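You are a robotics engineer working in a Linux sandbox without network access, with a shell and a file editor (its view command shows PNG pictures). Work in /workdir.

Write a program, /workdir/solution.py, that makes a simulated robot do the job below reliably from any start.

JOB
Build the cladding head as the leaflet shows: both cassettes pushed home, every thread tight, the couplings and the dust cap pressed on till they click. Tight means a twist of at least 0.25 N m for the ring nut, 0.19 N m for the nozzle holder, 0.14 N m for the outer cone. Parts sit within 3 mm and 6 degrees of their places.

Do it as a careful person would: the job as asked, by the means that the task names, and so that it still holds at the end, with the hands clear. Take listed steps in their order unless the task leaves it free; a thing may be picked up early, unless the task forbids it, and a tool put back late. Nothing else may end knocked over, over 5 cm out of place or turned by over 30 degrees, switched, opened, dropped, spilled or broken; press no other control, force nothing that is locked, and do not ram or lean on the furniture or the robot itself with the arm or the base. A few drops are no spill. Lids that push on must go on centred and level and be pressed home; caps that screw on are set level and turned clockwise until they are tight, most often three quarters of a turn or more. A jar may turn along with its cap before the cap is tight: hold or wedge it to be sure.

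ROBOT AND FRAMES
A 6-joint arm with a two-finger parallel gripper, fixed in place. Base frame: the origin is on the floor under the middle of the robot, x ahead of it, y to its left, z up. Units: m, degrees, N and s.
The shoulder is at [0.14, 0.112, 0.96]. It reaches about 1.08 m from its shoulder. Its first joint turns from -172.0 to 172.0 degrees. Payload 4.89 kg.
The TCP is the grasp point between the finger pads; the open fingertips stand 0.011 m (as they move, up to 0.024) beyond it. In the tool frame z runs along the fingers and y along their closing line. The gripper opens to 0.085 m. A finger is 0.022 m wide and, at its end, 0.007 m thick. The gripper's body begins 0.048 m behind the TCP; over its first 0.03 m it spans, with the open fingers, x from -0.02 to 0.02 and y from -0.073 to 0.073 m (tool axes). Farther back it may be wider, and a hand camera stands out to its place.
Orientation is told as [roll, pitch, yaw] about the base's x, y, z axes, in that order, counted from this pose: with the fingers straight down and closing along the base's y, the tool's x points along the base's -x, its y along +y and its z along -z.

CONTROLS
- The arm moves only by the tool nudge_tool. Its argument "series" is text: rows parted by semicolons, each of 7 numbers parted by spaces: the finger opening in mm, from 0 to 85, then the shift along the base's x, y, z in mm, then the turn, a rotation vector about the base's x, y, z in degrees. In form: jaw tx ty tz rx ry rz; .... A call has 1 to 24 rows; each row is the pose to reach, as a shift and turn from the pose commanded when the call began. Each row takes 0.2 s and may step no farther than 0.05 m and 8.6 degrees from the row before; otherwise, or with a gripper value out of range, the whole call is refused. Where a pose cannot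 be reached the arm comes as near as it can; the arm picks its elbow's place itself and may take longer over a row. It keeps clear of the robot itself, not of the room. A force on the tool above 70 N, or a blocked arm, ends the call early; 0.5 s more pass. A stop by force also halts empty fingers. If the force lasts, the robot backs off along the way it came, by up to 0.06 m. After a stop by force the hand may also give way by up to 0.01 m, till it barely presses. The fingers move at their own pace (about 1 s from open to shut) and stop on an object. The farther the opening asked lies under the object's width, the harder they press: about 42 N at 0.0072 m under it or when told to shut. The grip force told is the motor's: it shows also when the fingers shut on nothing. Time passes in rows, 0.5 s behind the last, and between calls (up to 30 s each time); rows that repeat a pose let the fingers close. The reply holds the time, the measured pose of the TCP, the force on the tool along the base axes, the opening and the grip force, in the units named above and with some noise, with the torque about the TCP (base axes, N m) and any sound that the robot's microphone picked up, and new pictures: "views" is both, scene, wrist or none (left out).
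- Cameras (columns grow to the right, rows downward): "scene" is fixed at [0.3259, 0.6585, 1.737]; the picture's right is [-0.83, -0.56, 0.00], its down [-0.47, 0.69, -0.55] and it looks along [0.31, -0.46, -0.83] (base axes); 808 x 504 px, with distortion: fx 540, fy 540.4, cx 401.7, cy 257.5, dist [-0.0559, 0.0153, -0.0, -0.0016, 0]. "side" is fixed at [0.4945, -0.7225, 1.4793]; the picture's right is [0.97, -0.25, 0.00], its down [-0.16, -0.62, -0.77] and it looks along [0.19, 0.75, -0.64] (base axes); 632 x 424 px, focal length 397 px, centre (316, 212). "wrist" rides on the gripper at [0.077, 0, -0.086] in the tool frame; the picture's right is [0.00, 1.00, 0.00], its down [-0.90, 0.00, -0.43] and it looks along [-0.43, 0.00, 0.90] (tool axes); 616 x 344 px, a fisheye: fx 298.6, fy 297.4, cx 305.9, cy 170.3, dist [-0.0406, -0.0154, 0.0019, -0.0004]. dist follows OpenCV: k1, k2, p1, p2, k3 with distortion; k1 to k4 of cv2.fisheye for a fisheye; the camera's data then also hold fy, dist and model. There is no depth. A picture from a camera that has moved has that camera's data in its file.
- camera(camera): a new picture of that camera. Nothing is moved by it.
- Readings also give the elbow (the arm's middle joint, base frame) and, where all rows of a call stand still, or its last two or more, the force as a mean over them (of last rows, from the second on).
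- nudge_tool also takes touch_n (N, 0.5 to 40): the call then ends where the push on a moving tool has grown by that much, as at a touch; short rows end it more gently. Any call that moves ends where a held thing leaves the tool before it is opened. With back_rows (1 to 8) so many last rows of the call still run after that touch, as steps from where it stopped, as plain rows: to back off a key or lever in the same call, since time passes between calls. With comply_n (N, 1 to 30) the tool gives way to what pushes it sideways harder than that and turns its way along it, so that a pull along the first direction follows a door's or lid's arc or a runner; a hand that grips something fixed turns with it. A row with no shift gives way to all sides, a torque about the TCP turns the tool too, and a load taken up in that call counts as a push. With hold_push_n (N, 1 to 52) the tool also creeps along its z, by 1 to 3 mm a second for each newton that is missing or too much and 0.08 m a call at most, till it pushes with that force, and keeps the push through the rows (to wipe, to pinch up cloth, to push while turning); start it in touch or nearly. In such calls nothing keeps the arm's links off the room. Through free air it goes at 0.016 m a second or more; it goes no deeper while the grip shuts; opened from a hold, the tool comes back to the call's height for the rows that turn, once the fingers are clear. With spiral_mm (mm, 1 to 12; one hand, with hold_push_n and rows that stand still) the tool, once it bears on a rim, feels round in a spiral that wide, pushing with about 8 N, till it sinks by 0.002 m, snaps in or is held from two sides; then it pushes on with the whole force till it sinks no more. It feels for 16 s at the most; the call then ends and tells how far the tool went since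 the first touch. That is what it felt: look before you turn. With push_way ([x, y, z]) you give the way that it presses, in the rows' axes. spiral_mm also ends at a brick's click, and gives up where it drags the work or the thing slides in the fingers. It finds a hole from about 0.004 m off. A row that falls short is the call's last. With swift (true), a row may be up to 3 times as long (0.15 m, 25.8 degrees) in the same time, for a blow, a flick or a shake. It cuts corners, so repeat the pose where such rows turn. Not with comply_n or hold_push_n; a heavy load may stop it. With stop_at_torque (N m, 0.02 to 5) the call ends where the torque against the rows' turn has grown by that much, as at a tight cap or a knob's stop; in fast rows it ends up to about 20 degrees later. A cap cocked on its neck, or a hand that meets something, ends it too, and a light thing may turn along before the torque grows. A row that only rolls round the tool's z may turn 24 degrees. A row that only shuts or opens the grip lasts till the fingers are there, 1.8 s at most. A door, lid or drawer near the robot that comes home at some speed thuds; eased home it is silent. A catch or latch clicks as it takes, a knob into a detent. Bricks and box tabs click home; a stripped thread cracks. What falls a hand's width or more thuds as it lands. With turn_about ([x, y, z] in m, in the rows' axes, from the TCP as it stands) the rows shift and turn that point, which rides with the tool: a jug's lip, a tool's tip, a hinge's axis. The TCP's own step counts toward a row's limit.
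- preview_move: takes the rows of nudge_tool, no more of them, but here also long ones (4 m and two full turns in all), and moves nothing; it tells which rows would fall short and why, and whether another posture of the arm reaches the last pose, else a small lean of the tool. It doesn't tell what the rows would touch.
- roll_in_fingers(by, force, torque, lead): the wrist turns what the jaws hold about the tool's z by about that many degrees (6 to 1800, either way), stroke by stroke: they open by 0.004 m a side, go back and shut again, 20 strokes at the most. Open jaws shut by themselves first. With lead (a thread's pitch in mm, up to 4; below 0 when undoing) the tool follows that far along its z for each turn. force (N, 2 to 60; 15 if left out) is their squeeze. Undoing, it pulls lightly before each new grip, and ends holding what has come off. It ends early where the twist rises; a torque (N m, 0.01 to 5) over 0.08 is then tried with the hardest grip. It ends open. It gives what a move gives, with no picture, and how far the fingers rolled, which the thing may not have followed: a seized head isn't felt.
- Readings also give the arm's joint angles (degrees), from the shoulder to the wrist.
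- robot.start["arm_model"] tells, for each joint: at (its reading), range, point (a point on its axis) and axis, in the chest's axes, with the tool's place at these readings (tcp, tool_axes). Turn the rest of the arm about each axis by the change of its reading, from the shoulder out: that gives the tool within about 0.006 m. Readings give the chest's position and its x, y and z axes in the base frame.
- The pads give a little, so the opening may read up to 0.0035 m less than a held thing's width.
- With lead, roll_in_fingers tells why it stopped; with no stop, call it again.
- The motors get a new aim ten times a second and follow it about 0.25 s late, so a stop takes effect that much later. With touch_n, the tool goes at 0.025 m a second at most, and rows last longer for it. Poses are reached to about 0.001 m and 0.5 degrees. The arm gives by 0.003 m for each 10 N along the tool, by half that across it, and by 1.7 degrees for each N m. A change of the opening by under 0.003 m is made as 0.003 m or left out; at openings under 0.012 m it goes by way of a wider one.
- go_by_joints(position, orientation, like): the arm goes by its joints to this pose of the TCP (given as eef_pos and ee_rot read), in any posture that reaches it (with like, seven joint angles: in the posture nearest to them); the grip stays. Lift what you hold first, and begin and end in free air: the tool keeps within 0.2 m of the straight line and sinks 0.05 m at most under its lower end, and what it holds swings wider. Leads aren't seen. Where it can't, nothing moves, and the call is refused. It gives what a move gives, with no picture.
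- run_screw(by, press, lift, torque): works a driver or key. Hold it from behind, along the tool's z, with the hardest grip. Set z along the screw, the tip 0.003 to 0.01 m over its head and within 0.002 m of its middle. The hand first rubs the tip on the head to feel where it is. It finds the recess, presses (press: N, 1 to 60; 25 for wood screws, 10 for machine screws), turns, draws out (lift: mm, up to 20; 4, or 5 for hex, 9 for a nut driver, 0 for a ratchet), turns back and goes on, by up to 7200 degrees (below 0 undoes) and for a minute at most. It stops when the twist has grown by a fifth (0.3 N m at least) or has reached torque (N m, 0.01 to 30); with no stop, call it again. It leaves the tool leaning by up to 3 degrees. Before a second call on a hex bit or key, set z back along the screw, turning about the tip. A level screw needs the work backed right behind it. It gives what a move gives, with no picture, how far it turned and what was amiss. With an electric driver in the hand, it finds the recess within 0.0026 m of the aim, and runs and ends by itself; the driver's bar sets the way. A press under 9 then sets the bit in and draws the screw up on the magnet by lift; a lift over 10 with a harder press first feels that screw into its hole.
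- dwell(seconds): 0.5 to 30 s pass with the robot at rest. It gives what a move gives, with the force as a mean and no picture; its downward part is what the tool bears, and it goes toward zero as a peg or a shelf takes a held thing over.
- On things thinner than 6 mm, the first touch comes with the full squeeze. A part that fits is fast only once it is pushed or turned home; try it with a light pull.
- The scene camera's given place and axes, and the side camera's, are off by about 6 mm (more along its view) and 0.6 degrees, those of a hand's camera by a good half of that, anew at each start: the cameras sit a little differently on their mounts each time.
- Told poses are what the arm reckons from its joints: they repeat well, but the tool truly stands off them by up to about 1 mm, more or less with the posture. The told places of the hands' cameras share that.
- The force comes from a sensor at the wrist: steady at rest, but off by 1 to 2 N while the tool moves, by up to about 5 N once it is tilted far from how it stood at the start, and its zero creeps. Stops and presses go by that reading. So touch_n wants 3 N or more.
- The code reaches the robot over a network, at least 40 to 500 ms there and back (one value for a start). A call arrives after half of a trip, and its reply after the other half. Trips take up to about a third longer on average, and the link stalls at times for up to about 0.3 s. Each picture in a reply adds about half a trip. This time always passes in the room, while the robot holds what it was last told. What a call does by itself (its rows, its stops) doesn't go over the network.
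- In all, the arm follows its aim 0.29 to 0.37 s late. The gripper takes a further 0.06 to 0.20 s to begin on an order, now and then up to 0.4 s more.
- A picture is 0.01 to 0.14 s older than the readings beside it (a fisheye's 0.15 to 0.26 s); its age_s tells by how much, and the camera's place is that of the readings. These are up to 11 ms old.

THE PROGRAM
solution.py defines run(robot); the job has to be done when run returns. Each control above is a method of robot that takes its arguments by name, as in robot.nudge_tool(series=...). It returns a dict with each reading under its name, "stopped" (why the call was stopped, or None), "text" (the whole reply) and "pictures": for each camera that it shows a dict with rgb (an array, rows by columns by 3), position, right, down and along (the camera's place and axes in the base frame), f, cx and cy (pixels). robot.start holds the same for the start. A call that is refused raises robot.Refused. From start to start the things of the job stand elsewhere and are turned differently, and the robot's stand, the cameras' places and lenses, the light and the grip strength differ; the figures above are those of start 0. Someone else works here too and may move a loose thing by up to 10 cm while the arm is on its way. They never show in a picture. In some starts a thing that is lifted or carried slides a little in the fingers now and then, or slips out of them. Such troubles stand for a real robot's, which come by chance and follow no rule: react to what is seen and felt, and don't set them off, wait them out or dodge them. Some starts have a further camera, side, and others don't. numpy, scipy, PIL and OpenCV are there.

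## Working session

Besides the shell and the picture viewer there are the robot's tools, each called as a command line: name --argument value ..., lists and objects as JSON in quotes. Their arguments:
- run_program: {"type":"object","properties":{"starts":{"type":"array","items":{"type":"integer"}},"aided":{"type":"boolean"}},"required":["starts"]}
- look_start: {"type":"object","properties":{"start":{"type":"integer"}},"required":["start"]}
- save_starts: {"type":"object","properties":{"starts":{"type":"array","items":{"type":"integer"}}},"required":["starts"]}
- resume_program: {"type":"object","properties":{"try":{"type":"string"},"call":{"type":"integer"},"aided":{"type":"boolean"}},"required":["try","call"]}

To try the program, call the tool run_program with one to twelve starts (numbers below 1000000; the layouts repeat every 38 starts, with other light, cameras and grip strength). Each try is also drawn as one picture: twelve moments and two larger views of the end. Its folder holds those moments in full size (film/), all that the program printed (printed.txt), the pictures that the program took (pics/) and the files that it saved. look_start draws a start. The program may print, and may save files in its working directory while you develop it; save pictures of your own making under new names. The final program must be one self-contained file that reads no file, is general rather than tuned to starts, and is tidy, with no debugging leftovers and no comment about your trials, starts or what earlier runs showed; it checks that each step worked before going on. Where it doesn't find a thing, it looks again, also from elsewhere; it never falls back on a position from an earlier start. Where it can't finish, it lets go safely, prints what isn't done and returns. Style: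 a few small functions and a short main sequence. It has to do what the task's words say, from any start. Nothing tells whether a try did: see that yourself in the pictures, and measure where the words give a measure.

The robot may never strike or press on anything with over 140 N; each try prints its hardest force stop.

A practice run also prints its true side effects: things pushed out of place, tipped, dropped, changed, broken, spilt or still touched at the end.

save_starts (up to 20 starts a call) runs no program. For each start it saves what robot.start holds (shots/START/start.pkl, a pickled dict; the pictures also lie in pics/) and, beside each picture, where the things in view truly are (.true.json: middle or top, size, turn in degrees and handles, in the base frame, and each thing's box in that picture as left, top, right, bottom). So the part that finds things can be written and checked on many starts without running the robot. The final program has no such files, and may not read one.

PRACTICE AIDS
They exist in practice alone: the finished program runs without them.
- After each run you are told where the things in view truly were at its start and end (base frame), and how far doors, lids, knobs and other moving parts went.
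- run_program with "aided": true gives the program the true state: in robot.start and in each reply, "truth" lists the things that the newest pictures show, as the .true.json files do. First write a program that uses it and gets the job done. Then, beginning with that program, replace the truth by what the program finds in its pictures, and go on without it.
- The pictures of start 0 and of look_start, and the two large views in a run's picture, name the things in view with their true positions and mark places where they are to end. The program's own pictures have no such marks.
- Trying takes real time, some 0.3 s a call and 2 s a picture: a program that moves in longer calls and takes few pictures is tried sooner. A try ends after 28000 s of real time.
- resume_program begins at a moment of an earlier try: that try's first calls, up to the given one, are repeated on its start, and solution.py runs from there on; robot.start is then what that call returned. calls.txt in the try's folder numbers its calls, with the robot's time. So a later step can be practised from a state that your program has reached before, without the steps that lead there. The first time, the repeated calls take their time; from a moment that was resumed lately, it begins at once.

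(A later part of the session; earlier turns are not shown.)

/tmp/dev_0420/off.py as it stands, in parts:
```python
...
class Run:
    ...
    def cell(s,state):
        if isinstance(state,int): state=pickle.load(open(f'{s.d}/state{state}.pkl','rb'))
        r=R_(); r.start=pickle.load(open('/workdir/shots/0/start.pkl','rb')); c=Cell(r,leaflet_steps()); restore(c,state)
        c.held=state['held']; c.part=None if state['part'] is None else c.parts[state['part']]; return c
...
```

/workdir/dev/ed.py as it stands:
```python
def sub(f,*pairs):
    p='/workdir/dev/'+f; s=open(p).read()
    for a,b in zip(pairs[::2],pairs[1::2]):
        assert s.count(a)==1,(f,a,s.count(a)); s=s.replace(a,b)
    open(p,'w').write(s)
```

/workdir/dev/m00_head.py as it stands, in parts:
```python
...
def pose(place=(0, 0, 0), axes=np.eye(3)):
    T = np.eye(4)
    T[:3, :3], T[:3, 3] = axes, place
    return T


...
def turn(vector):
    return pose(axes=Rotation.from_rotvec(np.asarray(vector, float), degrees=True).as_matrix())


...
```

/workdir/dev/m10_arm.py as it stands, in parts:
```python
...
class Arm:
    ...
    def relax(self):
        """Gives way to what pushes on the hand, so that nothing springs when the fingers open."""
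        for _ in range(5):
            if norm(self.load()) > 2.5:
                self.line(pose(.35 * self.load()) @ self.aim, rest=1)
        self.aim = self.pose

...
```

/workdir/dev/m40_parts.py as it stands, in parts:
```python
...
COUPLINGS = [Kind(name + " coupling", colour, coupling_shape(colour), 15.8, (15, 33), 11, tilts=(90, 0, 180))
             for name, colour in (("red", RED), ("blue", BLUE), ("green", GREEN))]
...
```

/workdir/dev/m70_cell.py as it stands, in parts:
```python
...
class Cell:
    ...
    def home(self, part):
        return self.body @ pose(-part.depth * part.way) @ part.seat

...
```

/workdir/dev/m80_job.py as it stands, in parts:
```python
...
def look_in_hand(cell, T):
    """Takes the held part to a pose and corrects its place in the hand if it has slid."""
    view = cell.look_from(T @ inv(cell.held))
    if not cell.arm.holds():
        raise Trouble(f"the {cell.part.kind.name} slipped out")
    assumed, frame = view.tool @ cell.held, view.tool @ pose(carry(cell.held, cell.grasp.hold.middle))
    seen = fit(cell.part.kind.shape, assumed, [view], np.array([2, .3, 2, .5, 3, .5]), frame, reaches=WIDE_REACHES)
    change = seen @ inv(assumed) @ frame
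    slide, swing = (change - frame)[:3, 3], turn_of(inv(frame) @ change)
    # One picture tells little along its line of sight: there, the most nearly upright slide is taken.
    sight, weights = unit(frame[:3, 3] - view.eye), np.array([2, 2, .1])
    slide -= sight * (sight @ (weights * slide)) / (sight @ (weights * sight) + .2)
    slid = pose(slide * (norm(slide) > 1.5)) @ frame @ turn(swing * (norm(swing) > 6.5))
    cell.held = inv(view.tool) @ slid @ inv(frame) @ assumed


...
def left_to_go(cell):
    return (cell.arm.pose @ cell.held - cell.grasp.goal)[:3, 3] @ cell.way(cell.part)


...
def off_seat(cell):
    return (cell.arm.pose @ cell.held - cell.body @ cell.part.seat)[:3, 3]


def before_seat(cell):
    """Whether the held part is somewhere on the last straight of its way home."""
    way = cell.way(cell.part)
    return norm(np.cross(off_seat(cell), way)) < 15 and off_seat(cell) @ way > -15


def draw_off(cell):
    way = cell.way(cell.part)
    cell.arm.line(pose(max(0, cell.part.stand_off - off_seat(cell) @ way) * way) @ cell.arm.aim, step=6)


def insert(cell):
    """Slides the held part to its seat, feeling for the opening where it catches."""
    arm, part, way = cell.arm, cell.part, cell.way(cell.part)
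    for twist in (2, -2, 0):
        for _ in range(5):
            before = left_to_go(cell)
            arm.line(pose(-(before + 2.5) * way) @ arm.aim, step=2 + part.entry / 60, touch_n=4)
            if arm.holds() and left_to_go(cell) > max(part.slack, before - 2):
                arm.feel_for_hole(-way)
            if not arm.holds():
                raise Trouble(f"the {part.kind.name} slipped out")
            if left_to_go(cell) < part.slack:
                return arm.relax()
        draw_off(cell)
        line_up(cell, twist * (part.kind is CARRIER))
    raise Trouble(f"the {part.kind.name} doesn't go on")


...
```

```bash
cd /workdir/dev; cat m70_cell.py; cat x_debug.py x_patches.py x9.py; cat tr.sh
```

```text
# ---------------------------------------------------------------- the cell

class Part:
    """A part, where it is, and how it goes onto the body.

    It is brought to its seat, a pose on the body, against its way, a direction in the body's axes.
    At its entry distance along that way it is clear of everything. Fastening takes it on by its
    depth, till it clicks or takes its torque.
    """

    def __init__(self, kind, seat=None, entry=0., way=Z, slack=2., depth=0., torque=0., clicks=False):
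        self.kind, self.seat, self.entry, self.way, self.slack = kind, seat, entry, way, slack
        self.depth, self.torque, self.clicks = depth, torque, clicks
        self.stand_off = max(entry + 12, 48 if kind is JET else 32)
        self.pose = self.last_seen = self.outlook = None
        self.on_body, self.fitted, self.moves = False, False, 0

    def thing(self):
        return self.kind.shape, self.pose

    def lose(self, near=None):
        self.last_seen = self.kind.middle(self.pose) if near is None else near
        self.pose, self.on_body = None, False


class Cell:
    """The arm, the part that it holds, and what it knows of the things round it."""

    def __init__(self, robot, parts):
        self.arm, self.parts, self.rack = Arm(robot), parts, Part(RACK)
        self.mount, self.body, self.leaflet, self.cloth, self.spots = NOMINAL_MOUNT, None, None, None, None
        self.part = self.grasp = self.held = None

    def loose(self):
        return [part for part in self.parts if not part.on_body and part is not self.part]

    def way(self, part):
        return self.body[:3, :3] @ part.way

    def home(self, part):
        return self.body @ pose(-part.depth * part.way) @ part.seat

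    def room(self, *without, fitted=()):
        """The room without some parts, and with others as if they were on the body already."""
        things = [(BODY_AND_PLATE, self.body), (LEAFLET, self.leaflet)]
        things += [(part.kind.shape, self.home(part)) if part in fitted else part.thing()
                   for part in (self.rack, *self.parts) if part not in (self.part, *without)]
        return Room(np.vstack([carry(T, shape.skin) for shape, T in things if T is not None]), self.arm.barred)

    def go(self, T, jaw=None, **options):
        """Takes the hand, and what it holds, to a pose by a free way."""
        boxes = hand_boxes(max(jaw or 0, self.arm.gap))
        if self.part:
            skin = carry(self.held, self.part.kind.shape.skin)
            skin[:, 1] = abs(skin[:, 1])
            boxes = np.r_[boxes, [[skin.min(0), skin.max(0)]]]
        margin, stations = (carrying_route if self.part else route)(self.room(), self.arm.aim, T, boxes)
        if margin < -15:
            self.arm.bar(T)
            raise Trouble("no free way for the arm")
        if not self.arm.sweep(stations, jaw=jaw, **options):
            if self.part and not self.arm.holds():
                raise Trouble(f"the {self.part.kind.name} slipped out")
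            self.arm.bar(T)
            raise Trouble("the arm was stopped on its way")

    def view(self):
        view = View(self.arm.reply["pictures"]["wrist"], self.arm.pose, self.arm.gap, self.mount)
        view.tints = None if self.cloth is None else tints(view, self.cloth)
        return view

    def look_from(self, T, jaw=None):
        self.go(T, jaw, rest=3, views="wrist")
        return self.view()

    def gaze(self, place, heading, distance, lean=0):
        """A view of a place from about this heading, distance and lean of the hand."""
        room, boxes, choices = self.room(), hand_boxes(85), []
        headings = [heading + a for a in (0, 30, -30, 60, -60, 100, -100, 140, -140)] + [heading_of(place - SHOULDER)]
        for farther, leaning, towards in itertools.product((0, 60, 130), (0, 15, 30), headings):
            T = tool_at(place, towards, leaning) @ pose(-carry(NOMINAL_MOUNT, (distance + farther) * Z))
            choices.append((farther / 2 + 1.5 * abs(leaning - lean) + abs(wrapped(towards - heading)) / 2, T))
        free = [T for _, T in sorted(choices, key=lambda choice: choice[0])
                if joints_for(T, 3) is not None and heights(T, boxes).min() > 70 and room.clearance(T, boxes) > 25]
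        if not free:
            raise Trouble("no place to look from")
        open_views = (T for T in free if room.in_sight((T @ self.mount)[:3, 3], place + 15 * Z))
        return self.look_from(next(open_views, free[0]), 85)

    def lookout(self, views, known=(), subject=None, body=BODY):
        """Masks the fixed things and the known parts; with a subject, only those that hide some of it."""
        screens = [(body, self.body), (LEAFLET, self.leaflet)]
        screens += [part.thing() for part in self.parts if part.on_body or part in known]
        if subject is not None:
            screens = [(shape, T) for shape, T in screens
                       if any(shape.hides(carry(inv(T), view.eye), carry(inv(T), subject)).any() for view in views)]
        greys = [(BODY_AND_PLATE, self.body)] + [self.rack.thing()] * (self.rack.pose is not None)
        return Lookout(views, screens, greys)

    # finding things

    def find_body(self):
        """Looks round from high up till the body shows."""
        for far, azimuth in itertools.product((520, 400), (0, -45, 45, -90, 90)):
            T = tool_at(SHOULDER + far * turn(azimuth * Z)[:3, 0] + 230 * Z, azimuth, 12)
            self.arm.sweep([joints_for(self.arm.aim, -8), joints_for(T)], jaw=85, rest=3, views="wrist")
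            self.body = find_body(self.view())
            if self.body is not None:
                self.leaflet = self.body @ shift(50)
                return
        raise Trouble("the body was not found")

    def tour(self, twist):
        """Views of the whole table, and of the body from all sides."""
        stops = [(-110, -400), (-110, -135), (-110, 135), (-110, 400), (130, 400), (130, -400)]
        views = [self.gaze(carry(self.body, (x, y, 0)), heading_of(self.body[:3, 0]) + twist, 375) for x, y in stops]
        height = 270 if any(part.fitted for part in self.parts if part.kind is HOLDER) else 215
        poses = [self.body @ turn((heading + twist / 3) * Z) @ tool_at((-20, 0, height), 0)
                 for heading in range(-130, 131, 65)]
        return views + [self.look_from(T) for T in poses if joints_for(T) is not None]

    def survey(self):
        """Finds the body, the camera's place on the hand, the leaflet, the rack and the parts."""
        self.find_body()
        views = self.tour(0)
        seen = [T for T in map(find_body, views[-5:]) if T is not None] or [self.body]
        rough = pose(np.mean(seen, 0)[:3, 3], between(seen[0], seen[-1], .5)[:3, :3])
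        self.body, self.mount = calibrate(rough, views)
        if np.median([edge_match(BODY, self.body, view) for view in views[-5:]]) < .5:
            raise Trouble("the body doesn't look as it should")
        self.cloth = table_colour(self.body, views)
        for view in views:
            view.tints = tints(view, self.cloth)
        self.leaflet = find_leaflet(self.body, views)
        grid = table_grid(self.body, 340, 660)
        inland = cv2.erode(self.lookout(views).table_top(grid), np.ones((49, 49)))
        self.spots = grid[::10, ::10][inland[::10, ::10] > 0, :2]
        self.take_stock(views, grid, .4)

    def take_stock(self, views, grid, least):
        """Brings the places of the rack and of the loose parts up to date with these views of a grid."""
        before, self.rack.pose = self.rack.pose, None
        rack, = self.lookout(views).find([RACK], grid, .4 if before is None else .65)
        self.rack.pose = before if rack is None else rack
        self.note_gone(views)
        for body, level in ((BODY, grid), (POST_AND_PORTS, table_grid(self.body, 50, 95) + 66 * Z)):
            missing = [part for part in self.loose() if part.pose is None]
            if missing:
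                lookout = self.lookout(views, [part for part in self.loose() if part not in missing], body=body)
                for part, T in zip(missing, lookout.find([part.kind for part in missing], level, least)):
                    if T is not None:
                        part.pose, part.last_seen = self.supported(part.kind, T), None

    def note_gone(self, views):
        """Forgets the loose parts that these views show not to be where they were."""
        lookout = self.lookout(views)
        for part in (part for part in self.loose() if part.pose is not None):
            middle = part.kind.middle(part.pose)
            numbers = [n for n, view in enumerate(views)
                       if norm(view.eye - middle) < 400 and lookout.visible(part.kind, middle, n) > .9]
            if numbers and lookout.likeness(part.kind, part.pose, numbers, JIGGLES).max() < .2:
                room = self.room(part)
                if any(room.in_sight(views[n].eye, middle) for n in numbers):
                    part.lose()

    def supported(self, kind, T):
        """Corrects a pose for what bears the part: a hole of the rack, or a ledge that it lies or leans on."""
        middle, ledges = kind.middle(T), [(self.body, (52, 104), 10), (self.body, (38, 82), 66)]
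        if self.rack.pose is not None:
            ledges.append((self.rack.pose, (45, 91), 20))
            hole = min(carry(self.rack.pose, RACK_HOLES), key=lambda p: norm(p - middle))
            if kind is JET and T[2, 2] > .9 and norm((hole - middle)[:2]) < 20:
                return pose(hole - 15.5 * Z)
        ledges = [ledge for ledge in ledges if TABLE + ledge[2] < middle[2] + 15]
        flat = onto_ledges(kind, kind.settled(T), ledges)
        if kind.lift(flat) < 1 or kind.middle(flat)[2] < middle[2] - 3:
            return T
        tips = [(onto_ledges(kind, pose(middle) @ turn(angle * turn(heading * Z)[:3, 0]) @ pose(-middle) @ flat, ledges),
                 angle) for angle in range(0, 31, 2) for heading in heading_of(T[:3, 2]) + np.arange(0, 360, 15)]
        return min(tips, key=lambda tip: kind.middle(tip[0])[2] + .06 * tip[1])[0]

    def search(self, wanted):
        """Looks for missing parts where they were last; for the wanted one also all over the table."""
        for part in self.loose():
            if part.pose is None and part.last_seen is not None:
                place, part.last_seen = part.last_seen * (1, 1, 0) + TABLE * Z, None
                self.take_stock(self.views_round(place, 300), table_grid(pose(place), 240, 240), .45)
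        for twist, least in ((40, .45), (-40, .35), (0, .3)):
            if wanted.pose is None:
                self.take_stock(self.tour(twist), table_grid(self.body, 400, 700), least)
        if wanted.pose is None:
            raise DeadEnd(f"the {wanted.kind.name} was not found")

    def views_round(self, place, distance):
        return [self.gaze(place, heading_of(place - SHOULDER) + twist, distance) for twist in (-70, 0, 70)]

    def readings(self, kind, T, views):
        """The poses at T and at its lookalikes that these views bear out, fitted to them, the best one first."""
        def tally(place):
            return np.sum([edge_tally(kind.shape, place, view) for view in views], axis=0)

        lookout, found = self.lookout(views, subject=carry(T, kind.shape.skin[::9])), []
        slack = np.array([3, 3, 0, 0, 0, 5 * bool(kind.period or abs(T[2, 2]) < .9)])
        for guess in [T, *kind.lookalikes(T)]:
            seen = fit(kind.shape, guess, views, slack, reaches=WIDE_REACHES)
            (borne_out, visible), likeness = tally(seen), lookout.likeness(kind, seen, range(len(views)))[0]
            if borne_out / visible > max(.35, .9 - likeness) and likeness > .3:
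                found.append(Sighting((2 * borne_out - visible) / tally(T)[1] + likeness + .05 * (guess is T), kind, seen))
        return sorted(found, key=score_of, reverse=True)

    def confirm(self, part, T, view):
        """The pose of a part, from a close view and from more if in doubt; None if it is not about as at T."""
        found = self.readings(part.kind, T, [view])
        if any(angle_between(other.pose[:3, 2], T[:3, 2]) > 45 and other.score > found[0].score - .15 for other in found):
            found = self.readings(part.kind, T, self.views_round(part.kind.middle(T), 190)) or found
        return found[0].pose if found else None

    def sighting_on_body(self, part, home, view):
        """The pose along a part's way to its home that a view bears out best."""
        kind, way, best = part.kind, self.way(part), NOTHING
        others = [(BODY, self.body), *(other.thing() for other in self.parts if other.fitted)]
        for far in np.arange(0, part.depth + part.entry, 5):
            guess = pose(far * way) @ home
            frame = pose(kind.middle(guess), Rotation.align_vectors([way], [Z])[0].as_matrix())
            seen = fit(kind.shape, guess, [view], np.array([.3, .3, 3, .5, .5, .5]), frame, others, WIDE_REACHES[2:])
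            score = edge_match(kind.shape, seen, view, others) + colour_share(kind, seen, view, others) / 2
            if score > best.score + .08:
                best = Sighting(score, kind, pose(way * ((seen - home)[:3, 3] @ way)) @ home)
        return best

    def free_spots(self, part):
        """Two places where a part can be set down out of the way and within easy reach."""
        points, radius = np.c_[self.spots, 0 * self.spots[:, 0] + TABLE + 15], part.kind.shape.radius
        x, y, _ = carry(inv(self.body), points).T
        free = self.room(part).tree.query(points)[0]
        free = np.minimum(free, np.hypot(x, y) - 110)
        if not all(other.fitted for other in self.parts if other.kind in (LENS, WINDOW)):
            free = np.minimum(free, np.hypot(y, (x + 130).clip(max=0)) - 40)
        merit = free.clip(max=90 + radius) - abs(norm(self.spots - SHOULDER[:2], axis=1) - 620) / 8 - abs(y) / 30
        merit[free < radius + 20] = -np.inf
        first = self.spots[np.argmax(merit)]
        return [first, self.spots[np.argmax(merit - 100 * (norm(self.spots - first, axis=1) < 120))]]


# ================================================================ development aids (not part of the final program)
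import pickle, time, os, traceback
np.set_printoptions(precision=2, suppress=True, linewidth=200)
ONLY = None
TRACE = open('trace.txt', 'w'); EVENTS = []; IMS = []; G = {}
def log(*a): print(*a, file=TRACE, flush=True)
def d6(T): return np.r_[T[:3, 3], turn_of(T)]
PLAIN = ('clock','eef_pos','ee_rot','wrist_force','mean force','wrist_torque','finger_gap','finger_force','joint angles','elbow',"joints allow a turn about the tool's z of",'chest position','chest axes')
class Proxy:
    def __init__(s, robot, n=0): s.r=robot; s.start=robot.start; s.Refused=robot.Refused; s.n=n; s.clock=0; s.pics=0
    def __getattr__(s, name):
        f=getattr(s.r,name)
        def g(**kw):
            c=G.get('c'); spy='truth' in s.start and c and c.part and name=='nudge_tool' and G.get('spy')
            if spy: kw['views']='wrist'
            try: r=f(**kw)
            except s.Refused as e: log('      REFUSED', name, kw, e); raise
            s.n+=1; s.clock=r.get('clock',0); s.pics+=bool(r.get('pictures'))
            extra=[l for l in r['text'].split('\n') if l.split(':')[0] not in PLAIN+('stops so far',)]
            opt=' '.join('%s=%s'%(k,v) for k,v in kw.items() if k not in ('series','views','push_way'))
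            F=np.array(r['wrist_force'])
            line=' | '.join(extra).replace("; the commanded pose now lies on the row's line, as far along as the tool got",'').replace('the force on the tool changed by as much as was asked','touch')
            log('      %s[%d] %s %s p %s gap %.1f/%s g %.0f F %s %s'%('!' if extra else ' ',s.n,name[:5],opt,np.round(1000*np.array(r['eef_pos']),1),1000*r['finger_gap'],kw.get('series','-').split()[0][:4],r['finger_force'],F,line))
            if spy:
                B=pose(1000*np.array(r['eef_pos']),Rotation.from_euler('xyz',r['ee_rot'],degrees=True).as_matrix())@DOWN; k=c.part.kind; m=k.middle(B@c.held)
                for t in r.get('truth',[]):
                    if t['name']==k.name and norm(1000*np.array(t['centre'])-m)<25: log('         TRUE off',1000*np.array(t['centre'])-m,'tilt',t['tilt'],'yaw',t['yaw'],'belief tilt %.1f'%angle_between((B@c.held)[:3,2],Z),'hand heading %.0f'%heading_of(B[:3,2]))
            return r
        return g
def crop(view,items,centre,half,size=260,gain=1.2):
    d=unit(centre-view.eye); r=unit(np.cross(d,view.pose[:3,1])); u=np.cross(r,d)
    g=np.linspace(-half,half,size); A,B=np.meshgrid(g,-g)
    im=np.clip(sample(view.rgb,view.project(centre+A[...,None]*r+B[...,None]*u))*gain,0,255).astype(np.uint8)[...,::-1].copy()
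    for k,(sh,T) in enumerate(items):
        P=carry(T,sh.edge_points[sh.outline(carry(inv(T),view.eye))])-view.eye
        P=P[P@d>1]; P=P*(norm(centre-view.eye)/(P@d))[:,None]
        for x,y in zip(P@r,P@u): cv2.circle(im,(int(round(((x+half)/(2*half)*(size-1))*4)),int(round(((half-y)/(2*half)*(size-1))*4))),2,[(0,255,0),(255,0,255),(0,255,255)][k%3],-1,cv2.LINE_AA,2)
    return im
def snap(view,kind,T,label):
    im=crop(view,[(kind.shape,T)],kind.middle(T),kind.shape.radius*1.15+10); label='%d %s'%(view.n,label)
    cv2.putText(im,label,(3,12),0,0.42,(0,0,0),3); cv2.putText(im,label,(3,12),0,0.42,(255,255,255),1)
    os.makedirs('snaps',exist_ok=True); cv2.imwrite('snaps/%03d_%04d.jpg'%(len(IMS),view.n),im); IMS.append(1)
def state(c):
    return dict(mount=c.mount,body=c.body,leaflet=c.leaflet,cloth=c.cloth,spots=c.spots,rack=c.rack.pose,held=c.held,part=None if c.part is None else c.parts.index(c.part),
                parts=[{k:v for k,v in vars(p).items() if k not in ('kind','seat','way','entry','slack','outlook','depth','torque','clicks','stand_off')} for p in c.parts],aim=c.arm.aim,jaw=c.arm.jaw,n=c.arm.robot.n,clock=c.arm.robot.clock)
def restore(c,s):
    c.mount,c.body,c.leaflet,c.cloth,c.spots,c.rack.pose=(s[k] for k in ('mount','body','leaflet','cloth','spots','rack'))
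    for p,d in zip(c.parts,s['parts']): vars(p).update(d)
    c.arm.aim,c.arm.jaw,c.arm.robot.n=s['aim'],s['jaw'],s['n']
def event(tag,view,**kw): EVENTS.append(dict(tag=tag,view=view.n,state=state(G['c']),**kw))
def patch(owner,name):
    def deco(f):
        orig=globals()[name] if owner is None else getattr(owner,name)
        def g(*a,**k): return f(orig,*a,**k)
        if owner is None: globals()[name]=g
        else: setattr(owner,name,g)
    return deco
def lean(T): return '%.0f%s'%(angle_between(T[:3,2],-Z),'u' if T[2,0]>0 else 'd')
def where(c,p,T=None):
    T=p.pose if T is None else T
    return 'None' if T is None else '(%.0f %.0f %.1f t%.0f h%.0f)'%(*p.kind.middle(T),angle_between(T[:3,2],Z),heading_of(T[:3,2 if abs(T[2,2])<.9 else 0]))
exec(open('/workdir/dev/x_patches.py').read())
@patch(Cell,'view')
def _(orig,c):
    v=orig(c); v.n=c.arm.robot.n; EVENTS.append(dict(tag='view',view=v.n,tool=v.tool,gap=c.arm.gap,pic={k:x for k,x in c.arm.reply['pictures']['wrist'].items() if k!='rgb'}))
    os.makedirs('views',exist_ok=True); cv2.imwrite('views/%d.png'%v.n,v.rgb.astype(np.uint8)[...,::-1]); return v
@patch(Cell,'survey')
def _(orig,c):
    if c.arm.reply['clock']>1:
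        import glob
        for f in sorted(glob.glob('/workdir/runs/*/state*.pkl'),reverse=True):
            s=pickle.load(open(f,'rb'))
            if abs(s.get('clock',c.arm.reply['clock'])-c.arm.reply['clock'])<.5 and norm((s['aim']-c.arm.pose)[:3,3])<2.5: log('RESUMED',f); return restore(c,s)
        raise SystemExit('no state')
    t=time.process_time(); orig(c); log('SURVEY %.0fs body'%(time.process_time()-t),d6(c.body),'mount',d6(inv(NOMINAL_MOUNT)@c.mount),'leaf',d6(inv(c.body)@c.leaflet)[[0,1,5]],'rack',where(c,c.rack))
    for p in c.parts: log('   ',p.kind.name,where(c,p))
@patch(Cell,'take_stock')
def _(orig,c,views,grid,least):
    before=[p.pose for p in c.parts]; r=c.rack.pose; EVENTS.append(dict(tag='stock',view=views[-1].n,views=[v.n for v in views],state=state(c),grid=grid[[0,-1]][:,[0,-1]],shape=grid.shape,least=least)); orig(c,views,grid,least)
    if r is None: return
    log('  STOCK of %d views'%len(views),'rack',where(c,c.rack))
    for p,T in zip(c.parts,before):
        if T is not p.pose or T is None:
            log('  SEARCHED',p.kind.name,where(c,p))
            if p.pose is not None: snap(min(views,key=lambda v:norm(v.eye-p.kind.middle(p.pose))),p.kind,p.pose,'found')
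@patch(Part,'lose')
def _(orig,p,*a): log('  LOST',p.kind.name,traceback.extract_stack()[-3].name); orig(p,*a)
@patch(Cell,'confirm')
def _(orig,c,part,T,view):
    seen=orig(c,part,T,view); k=part.kind; S=T if seen is None else seen; event('confirm',view,part=c.parts.index(part),T=T,seen=seen)
    m=edge_match(k.shape,S,view); l=c.lookout([view],subject=carry(T,k.shape.skin[::9])).likeness(k,S,[0])[0]
    log('  confirm',k.name,'NO' if seen is None else k.middle(seen)-k.middle(T),turn_of(S@inv(T)),'match %.2f like %.2f'%(m,l)); snap(view,k,S,'conf %s %.2f %.2f'%('NO'*(seen is None),m,l)); return seen
@patch(None,'next_move')
def _(orig,c,part):
    t=time.process_time(); EVENTS.append(dict(tag='plan',view=c.arm.robot.n,state=state(c),part=c.parts.index(part))); m=orig(c,part); g=m.grasp
    log(' PLAN %.1fs'%(time.process_time()-t),m.part.kind.name,'seat' if m.act is put_on else m.act.__name__.upper()+' '+where(c,m.part,g.goal),'%.2f'%m.score,'%.2f'%g.score,lean(g.start@g.hold.tool),lean(g.goal@g.hold.tool),'w %.0f open %.0f'%(g.hold.width,g.opening),'from',where(c,m.part)); return m
@patch(None,'look_in_hand')
def _(orig,c,T):
    h=c.held; orig(c,T); v=c.view(); k=c.part.kind; event('hand',v,before=h,middle=c.grasp.hold.middle); A=v.tool@h; frame=v.tool@pose(carry(h,c.grasp.hold.middle))
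    seen=fit(k.shape,A,[v],np.array([2,.3,2,.5,3,.5]),frame,(),WIDE_REACHES); m=edge_match(k.shape,seen,v)
    log('  in hand',d6(inv(frame)@seen@inv(A)@frame),'match %.2f'%m,'' if np.allclose(h,c.held,atol=1e-3) else 'CHANGED %s'%d6(inv(frame)@v.tool@c.held@inv(A)@frame)); snap(v,k,v.tool@c.held,'hand %.2f'%m)
@patch(None,'left_to_go')
def _(orig,c):
    r=orig(c)
    if G.get('left')!=r: log('   left %.1f'%r,d6(inv(c.grasp.goal)@c.arm.pose@c.held))
    G['left']=r; return r
@patch(Cell,'sighting_on_body')
def _(orig,c,part,home,view):
    r=orig(c,part,home,view); event('seated',view,part=c.parts.index(part),home=home); S=home if r.pose is None else r.pose; off=(S-home)[:3,3]@c.way(part)
    log('  seated',part.kind.name,'%.2f'%off,'score %.2f'%r.score); snap(view,part.kind,S,'seat %.1f s%.2f'%(off,r.score)); return r
@patch(None,'advance')
def _(orig,c,part):
    try: orig(c,part)
    except Trouble as e:
        log('  TROUBLE',repr(e))
        if not isinstance(e,Changed): print('  trouble at %d:'%c.arm.robot.n,e)
        raise
@patch(None,'install')
def _(orig,c,part):
    if part.fitted or (ONLY and c.parts.index(part) not in ONLY): return
    i=c.parts.index(part); log('== %d %s call %d t %.0f'%(i,part.kind.name,c.arm.robot.n,c.arm.robot.clock)); pickle.dump(state(c),open('state%d.pkl'%i,'wb')); orig(c,part)
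@patch(None,'build')
def _(orig,c): G['c']=c; orig(c)
@patch(None,'run')
def _(orig,robot):
    t=time.time(); p=Proxy(robot)
    try: orig(p)
    except Exception: log(traceback.format_exc()); raise
    finally: pickle.dump(EVENTS,open('events.pkl','wb')); print('calls',p.n,'clock %.0f real %.0f cpu %.0f'%(p.clock,time.time()-t,time.process_time()))
@patch(None,'line_up')
def _(orig,c,*a): G['spy']=True; orig(c,*a)
@patch(None,'fasten')
def _(orig,c): G['spy']=False; orig(c)
def tip(cell, part, put_tilt):
    for _ in range(5):
        try:
            recover(cell); cell.search(part)
            kind=part.kind; room=cell.room(part)
            goals = places_to_rest(kind, put_tilt, cell.free_spots(part))
            holds = holds_on(kind, part.pose, ground_floor(kind, goals[0]), range(-60, 240, 5), kind.grips, put_tilt)
            grasp = plan_grasp(room, kind, part.pose, holds, goals, FROM_ABOVE)
            log('TIP',kind.name,put_tilt,grasp and grasp.score)
            if grasp is None:
                g=move_aside(cell,part,room,part.pose); set_aside(cell, part, close_in(cell, part, g.grasp)); continue
            set_aside(cell, part, close_in(cell, part, grasp)); log('TIPPED',where(cell,part)); part.moves=0
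            return
        except Trouble as e: log('tip trouble',e)
@patch(None,'install')
def _(orig,c,part):
    if not part.fitted:
        plan=TIPS[int(round(c.body[0,3]/25))%len(TIPS)] if isinstance(TIPS,list) else TIPS
        for t in plan.get(c.parts.index(part),()): tip(c,part,t)
        if c.parts.index(part) in plan and part.pose is not None: part.lose()
    orig(c,part)
#!/bin/bash
# trace of a run between two calls
awk -v a=$2 -v b=$3 '{ if (match($0,/\[[0-9]+\] (nudge|roll_)/)) { s=substr($0,RSTART+1); n=s+0 } if (n>=a && n<=b) print }' /workdir/runs/$1/trace.txt | sed 's/ | hardest press[^|]*//; s/; the commanded pose is now the measured one//; s/^ *//; s/nudge //' | cut -c1-${4:-190}
```

```bash
cd /workdir; ls runs | tail -14; grep -n "TROUBLE\|^== " runs/026_start12/trace.txt | head -40
```

```text
023_start37
023_start6
024_start37
025_start2
025_start3
025_start30
025_start36
025_start37
025_start5
026_start12
026_start16
026_start7
026_start9
027_start37
35:== 0 lens cassette call 14 t 46
95:== 1 window cassette call 57 t 175
126:  TROUBLE Trouble('the window cassette did not come along')
177:== 2 red coupling call 114 t 323
234:  TROUBLE Trouble('the red coupling did not click')
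275:== 3 blue coupling call 184 t 501
280:  TROUBLE Changed('the blue coupling lies differently')
316:== 4 green coupling call 214 t 570
350:== 5 insulator ring call 240 t 625
360:  TROUBLE Trouble('the insulator ring slipped out')
386:== 6 cooling jacket call 263 t 689
391:  TROUBLE Changed('the cooling jacket is not where it was')
418:== 7 spacer ring call 281 t 742
436:== 8 jet carrier call 292 t 771
454:== 9 gas diffuser call 303 t 802
464:  TROUBLE Trouble('the gas diffuser slipped out')
489:== 10 ring nut call 325 t 860
499:  TROUBLE Trouble('the ring nut slipped out')
570:== 11 nozzle holder call 382 t 1180
596:  TROUBLE Changed('the nozzle holder lies differently')
606:  TROUBLE Trouble('the nozzle holder did not come along')
654:== 12 inner cone call 440 t 1430
673:== 13 outer cone call 452 t 1459
715:== 14 powder jet call 482 t 1630
741:== 15 powder jet call 498 t 1677
763:== 16 powder jet call 512 t 1716
785:== 17 powder jet call 526 t 1755
902:== 18 dust cap call 610 t 1962
```

```bash
cd /workdir; sed -n 196,275p runs/026_start12/trace.txt | sed 's/ | hardest press[^|]*//; s/; the commanded pose is now the measured one//; s/^ *//; s/nudge //' | cut -c1-200; ls runs/027_start37; tail -5 runs/027_start37/printed.txt
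```

```text
[128]  p [494.  372.3 763.4] gap 22.3/22.8 g 0 F [-0.1  1.8 -1. ] 
[129]  p [493.6 372.2 813. ] gap 22.3/22.8 g 0 F [ 0.3  1.8 -1.7] 
confirm red coupling [-0.06  0.11 -0.  ] [ 0.   -0.    0.35] match 0.80 like 0.78
PLAN 0.1s red coupling seat 0.10 0.10 40d 50u w 16 open 30 from (485 365 747.9 t90 h-139)
[130]  p [473.9 355.2 817.7] gap 29.5/29.8 g 0 F [-2.2 -0.1  0. ] 
[131]  p [474.  355.1 817.6] gap 29.5/29.8 g 0 F [-2.3 -0.7 -0.2] 
confirm red coupling [-0.2  -0.05 -0.  ] [-0.   0.  -0.5] match 0.81 like 0.62
[132]  p [473.9 355.2 787.9] gap 29.5/29.8 g 0 F [-2.6  0.1 -0.6] 
[133] touch_n=6 p [473.7 354.9 767.3] gap 29.5/29.8 g 0 F [-2.   0.1 -0.5] 
[134]  p [473.6 354.9 767.3] gap 15.7/0.00 g 37 F [-2.5 -0.3 -0.3] 
[135]  p [472.8 355.7 775.2] gap 15.7/0.00 g 37 F [-2.1  0.  -1. ] 
[136]  p [472.8 355.5 816.9] gap 15.7/0.00 g 37 F [-2.1 -0.2 -1.1] 
[137]  p [716.1 353.1 948.4] gap 15.7/0.00 g 37 F [-1.9  2.6 -2.7] 
[138]  p [710.5 352.6 864. ] gap 15.7/0.00 g 37 F [-1.5  2.6 -2.8] 
in hand [-0.52  0.2  -0.83  0.07 -6.2   0.11] match 0.60 
[139]  p [712.2 352.4 846.2] gap 15.7/0.00 g 37 F [-1.4  2.3 -3. ] 
left 14.2 [-0.04 -0.17 14.15 -0.06 -0.41  0.27]
![140] touch_n=4 p [712.  352.3 841.6] gap 15.7/0.00 g 37 F [-1.1  2.4 -1.6] stopped in row 5: touch
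left 9.6 [ 0.15  0.02  9.59 -0.06 -0.51  0.27]
![141] touch_n=4 p [712.  352.3 841.6] gap 15.7/0.00 g 37 F [-1.1  2.3 -1.9] stopped in row 3: touch
left 9.6 [ 0.08  0.02  9.55 -0.06 -0.41  0.27]
![142] hold_push_n=9 spiral_mm=3.5 p [717.2 349.1 828.9] gap 15.7/0.00 g 37 F [-2.4  2.7 -0.5] the tool went since the first touch: [0.0051, -0.003, -0.0124] | stopped in row 4: it sank and bears agai
[143]  p [717.3 349.  830.1] gap 15.7/0.00 g 36 F [-2.1  2.5 -3.1] 
left -0.9 [-4.39  0.86 -0.91  0.25 -3.31  1.49]
[144]  p [717.3 349.  830.1] gap 22.3/22.8 g 0 F [-2.5  2.2 -2.8] 
[145]  p [717.2 349.1 869.8] gap 22.3/22.8 g 0 F [-1.9  2.1 -3.5] 
[146]  p [694.8 361.9 892.3] gap 0.0/0.00 g 29 F [-0.1  0.   0.2] 
[147]  p [694.8 362.2 873.1] gap 0.0/0.00 g 30 F [-0.2  0.3  0.2] 
[148] touch_n=4 p [694.9 362.2 852.6] gap 0.0/0.00 g 30 F [-0.2  0.6 -0.1] 
[149]  p [695.  362.1 896.7] gap 0.0/0.00 g 30 F [-0.3  0.4 -0.3] 
[150]  p [701.3 388.1 893.6] gap 85.1/85.0 g 0 F [0.6 0.7 0.4] 
[151]  p [701.2 388.1 893.7] gap 85.1/85.0 g 0 F [0.1 1.  0.4] 
seated red coupling -3.40 score 0.30
[152]  p [672.8 376.7 894.2] gap 85.1/85.0 g 0 F [-0.1 -0.2  0.7] 
seated red coupling -0.47 score 0.48
[153]  p [716.4 377.8 893.4] gap 85.1/85.0 g 0 F [0.3 0.8 0. ] 
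seated red coupling 0.20 score 0.32
LOST red coupling look_at_seat
TROUBLE Trouble('the red coupling did not click')
[154]  p [655.9 395.4 925.1] gap 85.1/85.0 g 0 F [ 0.5  0.3 -0.3] 
[155]  p [609.2 313.8 904.8] gap 85.1/85.0 g 0 F [-0.8  0.   0.2] 
[156]  p [677.  312.9 925.1] gap 85.1/85.0 g 0 F [0.2 0.1 0.2] 
STOCK of 3 views rack (675 -30 750.0 t0 h-0)
SEARCHED red coupling (700 362 813.9 t90 h-31)
PLAN 0.2s red coupling seat -0.17 -0.17 50d 40u w 16 open 30 from (700 362 813.9 t90 h-31)
[157]  p [715.  353.5 881.3] gap 30.4/29.8 g 0 F [-1.4  2.  -2.9] 
confirm red coupling [-0.02 -0.05 -0.  ] [-0.  -0.   0.9] match 0.78 like 0.57
[158]  p [716.  352.6 851.7] gap 30.4/29.8 g 0 F [-1.8  2.2 -3. ] 
[159] touch_n=6 p [715.4 353.2 832. ] gap 30.4/29.8 g 0 F [-1.5  2.5 -3. ] 
[160]  p [715.4 353.2 832. ] gap 15.7/0.00 g 37 F [-1.5  2.2 -2.8] 
[161]  p [715.5 353.1 839.5] gap 15.7/0.00 g 38 F [-1.1  2.6 -3.7] 
[162]  p [715.8 353.1 881.4] gap 15.7/0.00 g 36 F [-1.6  2.7 -3.8] 
[163]  p [700.1 379.2 867. ] gap 15.7/0.00 g 37 F [0.9 0.3 0.4] 
[164]  p [700.1 379.2 866.9] gap 15.7/0.00 g 37 F [1.  0.2 0.5] 
in hand [ 0.3   0.21 -0.68  0.12 -0.39  0.11] match 0.67 
[165]  p [700.  379.  849.7] gap 15.7/0.00 g 37 F [0.8 0.3 0.1] 
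left 14.4 [ 0.42  0.56 14.45  0.03 -0.    0.15]
![166] touch_n=4 p [699.3 379.8 842.5] gap 15.7/0.00 g 37 F [ 0.6  0.7 -0.2] stopped in row 6: touch
left 7.2 [-0.18 -0.33  7.25  0.03 -0.    0.15]
![167] touch_n=4 p [699.5 380.  840.8] gap 15.7/0.00 g 37 F [0.8 1.  1.2] stopped in row 4: touch
left 5.5 [-0.42 -0.18  5.55  0.03 -0.    0.15]
![168] hold_push_n=9 spiral_mm=3.5 p [699.7 380.7 835. ] gap 15.7/0.00 g 37 F [0.7 1.  3.4] the tool went since the first touch: [0.0, 0.0009, -0.0051] | stopped in row 4: it sank and bears again, or 
[169]  p [699.7 380.6 835.4] gap 15.7/0.00 g 37 F [ 0.7  0.8 -1. ] 
left 0.6 [-0.18 -0.03  0.57  0.25 -1.3   0.04]
[170]  p [699.6 380.7 835.9] gap 22.3/22.8 g 0 F [0.7 0.8 0.4] 
[171]  p [699.5 380.9 876.1] gap 22.3/22.8 g 0 F [1.  0.7 0.1] 
[172]  p [695.4 362.6 892. ] gap 0.0/0.00 g 30 F [-0.3  0.8  0.6] 
[173]  p [694.8 361.6 873.6] gap 0.0/0.00 g 29 F [-0.2  0.2 -0.3] 
![174] touch_n=4 p [694.8 362.  862.6] gap 0.0/0.00 g 27 F [0.4 0.4 0.5] stopped in row 8: touch
[175]  p [694.8 361.9 862.6] gap 0.0/0.00 g 27 F [-0.2  0.2  2.6] 
[176]  p [695.  362.1 862.6] gap 0.0/0.00 g 27 F [-0.6  0.5  6.5] 
[177]  p [695.3 362.5 862.4] gap 0.0/0.00 g 27 F [-0.6  0.6  7.8] 
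[178]  p [695.7 362.5 862. ] gap 0.0/0.00 g 27 F [-0.7  0.7 11.1] 
[179]  p [695.5 362.3 861.5] gap 0.0/0.00 g 27 F [-0.7  1.  13. ] 
[180]  p [695.5 362.3 861.1] gap 0.0/0.00 g 27 F [-0.8  1.1 15. ] 
[181]  p [695.3 362.3 860.7] gap 0.0/0.00 g 27 F [-1.4  1.  17.2] 
[182]  p [695.3 362.4 860.3] gap 0.0/0.00 g 27 F [-1.   1.1 19.2] 
![183]  p [694.9 361.6 856.6] gap 0.0/0.00 g 27 F [-1.3 -0.6 15.1] heard: snap
[184]  p [694.7 361.5 896.7] gap 0.0/0.00 g 30 F [ 0.1  0.5 -0.2] 
== 3 blue coupling call 184 t 501
calls.txt
events.pkl
film
film.png
pics
printed.txt
snaps
solution.py
trace.txt
views
The cladding head is built.
calls 415 clock 1389 real 210 cpu 22
```

```bash
cd /workdir; head -5 runs/027_start37/trace.txt | cut -c1-150; cat dev/x10.py | head -30; cat > dev/lstat.py <<'E'
import glob,re,sys,collections,numpy as np
S=collections.defaultdict(list)
for f in sorted(glob.glob('/workdir/runs/0[12][0-9]*/trace.txt')):
    name=None;last=None
    for l in open(f):
        m=re.match(r'== (\d+) (.*) call',l)
        if m:
            if last is not None: S[name].append((last,f.split('/')[3]))
            name=m[2].split()[-1] if 'ring' not in m[2] and 'cone' not in m[2] else m[2]; last=None
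        m=re.match(r'\s+left (\S+) \[(.*)\]',l)
        if m: last=np.array(m[2].split(),float)
    if last is not None: S[name].append((last,f.split('/')[3]))
for k,v in S.items():
    lat=np.array([np.hypot(*(x[[1,2]] if k=='cassette' else x[:2])) for x,_ in v]); o=np.argsort(-lat)
    print(k,len(v),np.percentile(lat,[50,90,99]).round(1),[(round(lat[i],1),v[i][1]) for i in o[:3]])
E
python3 dev/lstat.py
```

```text
RESUMED /workdir/runs/025_start37/state11.pkl
       [246] nudge  p [ 830.4 -250.5  990.2] gap 85.1/85.0 g 0 F [-0.6 -0.4  0.3] 
       [247] nudge  p [ 830.7 -250.4  868.9] gap 85.1/85.0 g 0 F [-0.1 -0.5 -0.1] 
       [248] nudge  p [ 817.3 -239.7  868.3] gap 85.1/85.0 g 0 F [-0.2 -0.4  0.3] 
       [249] nudge  p [ 801.3 -240.6  868.8] gap 85.1/85.0 g 0 F [ 0.1 -0.8  0.2] 
def around(c,part,tag):
    T=part.pose if part.pose is not None else pose(part.last_seen); m=part.kind.middle(T) if part.pose is not None else part.last_seen
    h0=heading_of(m-SHOULDER)
    for d,lean_,step in ((170,0,45),(170,30,60),(300,0,70)):
        for h in range(-135,136,step):
            try: v=c.gaze(m,h0+h,d,lean_); event('around',v,part=c.parts.index(part),T=T,what=tag)
            except Trouble as e: log('gaze',e)
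@patch(None,'install')
def _(orig,c,part):
    if c.parts.index(part)!=11: return
    for i,tilts in ((18,(90,150)),(11,(90,180))):
        p=c.parts[i]; around(c,p,0)
        for t in tilts:
            tip(c,p,t); around(c,p,t)
cassette 58 [0.5 0.7 1. ] [(np.float64(1.0), '025_start30'), (np.float64(1.0), '017_start0'), (np.float64(0.9), '025_start30')]
coupling 90 [0.9 2.3 3.9] [(np.float64(4.9), '021_start30'), (np.float64(3.8), '020_start30'), (np.float64(3.2), '020_start28')]
insulator ring 27 [0.4 0.8 1.1] [(np.float64(1.2), '018_start30'), (np.float64(1.1), '023_start36'), (np.float64(0.9), '023_start33')]
jacket 27 [0.3 0.6 0.9] [(np.float64(1.0), '025_start30'), (np.float64(0.7), '025_start36'), (np.float64(0.6), '018_start22')]
spacer ring 27 [0.4 0.7 1.6] [(np.float64(1.9), '018_start6'), (np.float64(0.7), '026_start7'), (np.float64(0.7), '018_start14')]
carrier 26 [0.4 0.6 0.8] [(np.float64(0.8), '023_start30'), (np.float64(0.7), '026_start16'), (np.float64(0.6), '020_start18')]
diffuser 24 [0.4 0.8 1. ] [(np.float64(1.0), '025_start3'), (np.float64(0.9), '018_start30'), (np.float64(0.8), '018_start4')]
ring nut 24 [0.2 0.4 0.8] [(np.float64(0.8), '018_start4'), (np.float64(0.7), '017_start0'), (np.float64(0.4), '025_start5')]
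holder 24 [0.3 1.1 3. ] [(np.float64(3.5), '018_start30'), (np.float64(1.3), '017_start0'), (np.float64(1.2), '018_start6')]
inner cone 24 [0.4 0.8 1. ] [(np.float64(1.0), '020_start18'), (np.float64(0.9), '020_start15'), (np.float64(0.9), '023_start33')]
outer cone 23 [0.4 0.6 0.7] [(np.float64(0.7), '017_start0'), (np.float64(0.6), '020_start15'), (np.float64(0.6), '025_start37')]
jet 91 [0.4 0.9 1.4] [(np.float64(1.5), '018_start4'), (np.float64(1.4), '018_start6'), (np.float64(1.2), '020_start18')]
cap 22 [0.3 0.6 1. ] [(np.float64(1.0), '025_start36'), (np.float64(0.8), '026_start16'), (np.float64(0.6), '026_start7')]
```

```bash
cd /workdir/dev; python3 - <<'E'
exec(open('/workdir/dev/ed.py').read())
sub('m80_job.py',
"""    slid = pose(slide * (norm(slide) > 1.5)) @ frame @ turn(swing * (norm(swing) > 6.5))
""","""    swung = norm(swing) > (4 if cell.part.kind in COUPLINGS else 6.5)
    slid = pose(slide * (norm(slide) > 1.5)) @ frame @ turn(swing * swung)
""",
"""def before_seat(cell):
    \"\"\"Whether the held part is somewhere on the last straight of its way home.\"\"\"
    way = cell.way(cell.part)
    return norm(np.cross(off_seat(cell), way)) < 15 and off_seat(cell) @ way > -15
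""","""def before_seat(cell, within=15):
    \"\"\"Whether the held part is somewhere on the last straight of its way home.\"\"\"
    way = cell.way(cell.part)
    return norm(np.cross(off_seat(cell), way)) < within and off_seat(cell) @ way > -15
""",
"""            if left_to_go(cell) < part.slack:
                return arm.relax()
        draw_off(cell)
""","""            if left_to_go(cell) < part.slack:
                break
        if left_to_go(cell) < part.slack and before_seat(cell, within=3.6):
            return arm.relax()
        draw_off(cell)
""")
E
awk 'length>120 {print FILENAME": "FNR": "length}' m[0-9]*.py
```

```text
m40_parts.py: 47: 124
m40_parts.py: 49: 123
m40_parts.py: 54: 123
m40_parts.py: 60: 127
m50_plan.py: 165: 132
m50_plan.py: 172: 122
m60_find.py: 44: 121
m65_table.py: 44: 124
m65_table.py: 88: 129
m65_table.py: 97: 123
m65_table.py: 124: 124
m65_table.py: 196: 122
m65_table.py: 210: 122
m65_table.py: 234: 128
m70_cell.py: 180: 121
m70_cell.py: 210: 123
m70_cell.py: 216: 122
m80_job.py: 385: 123
```

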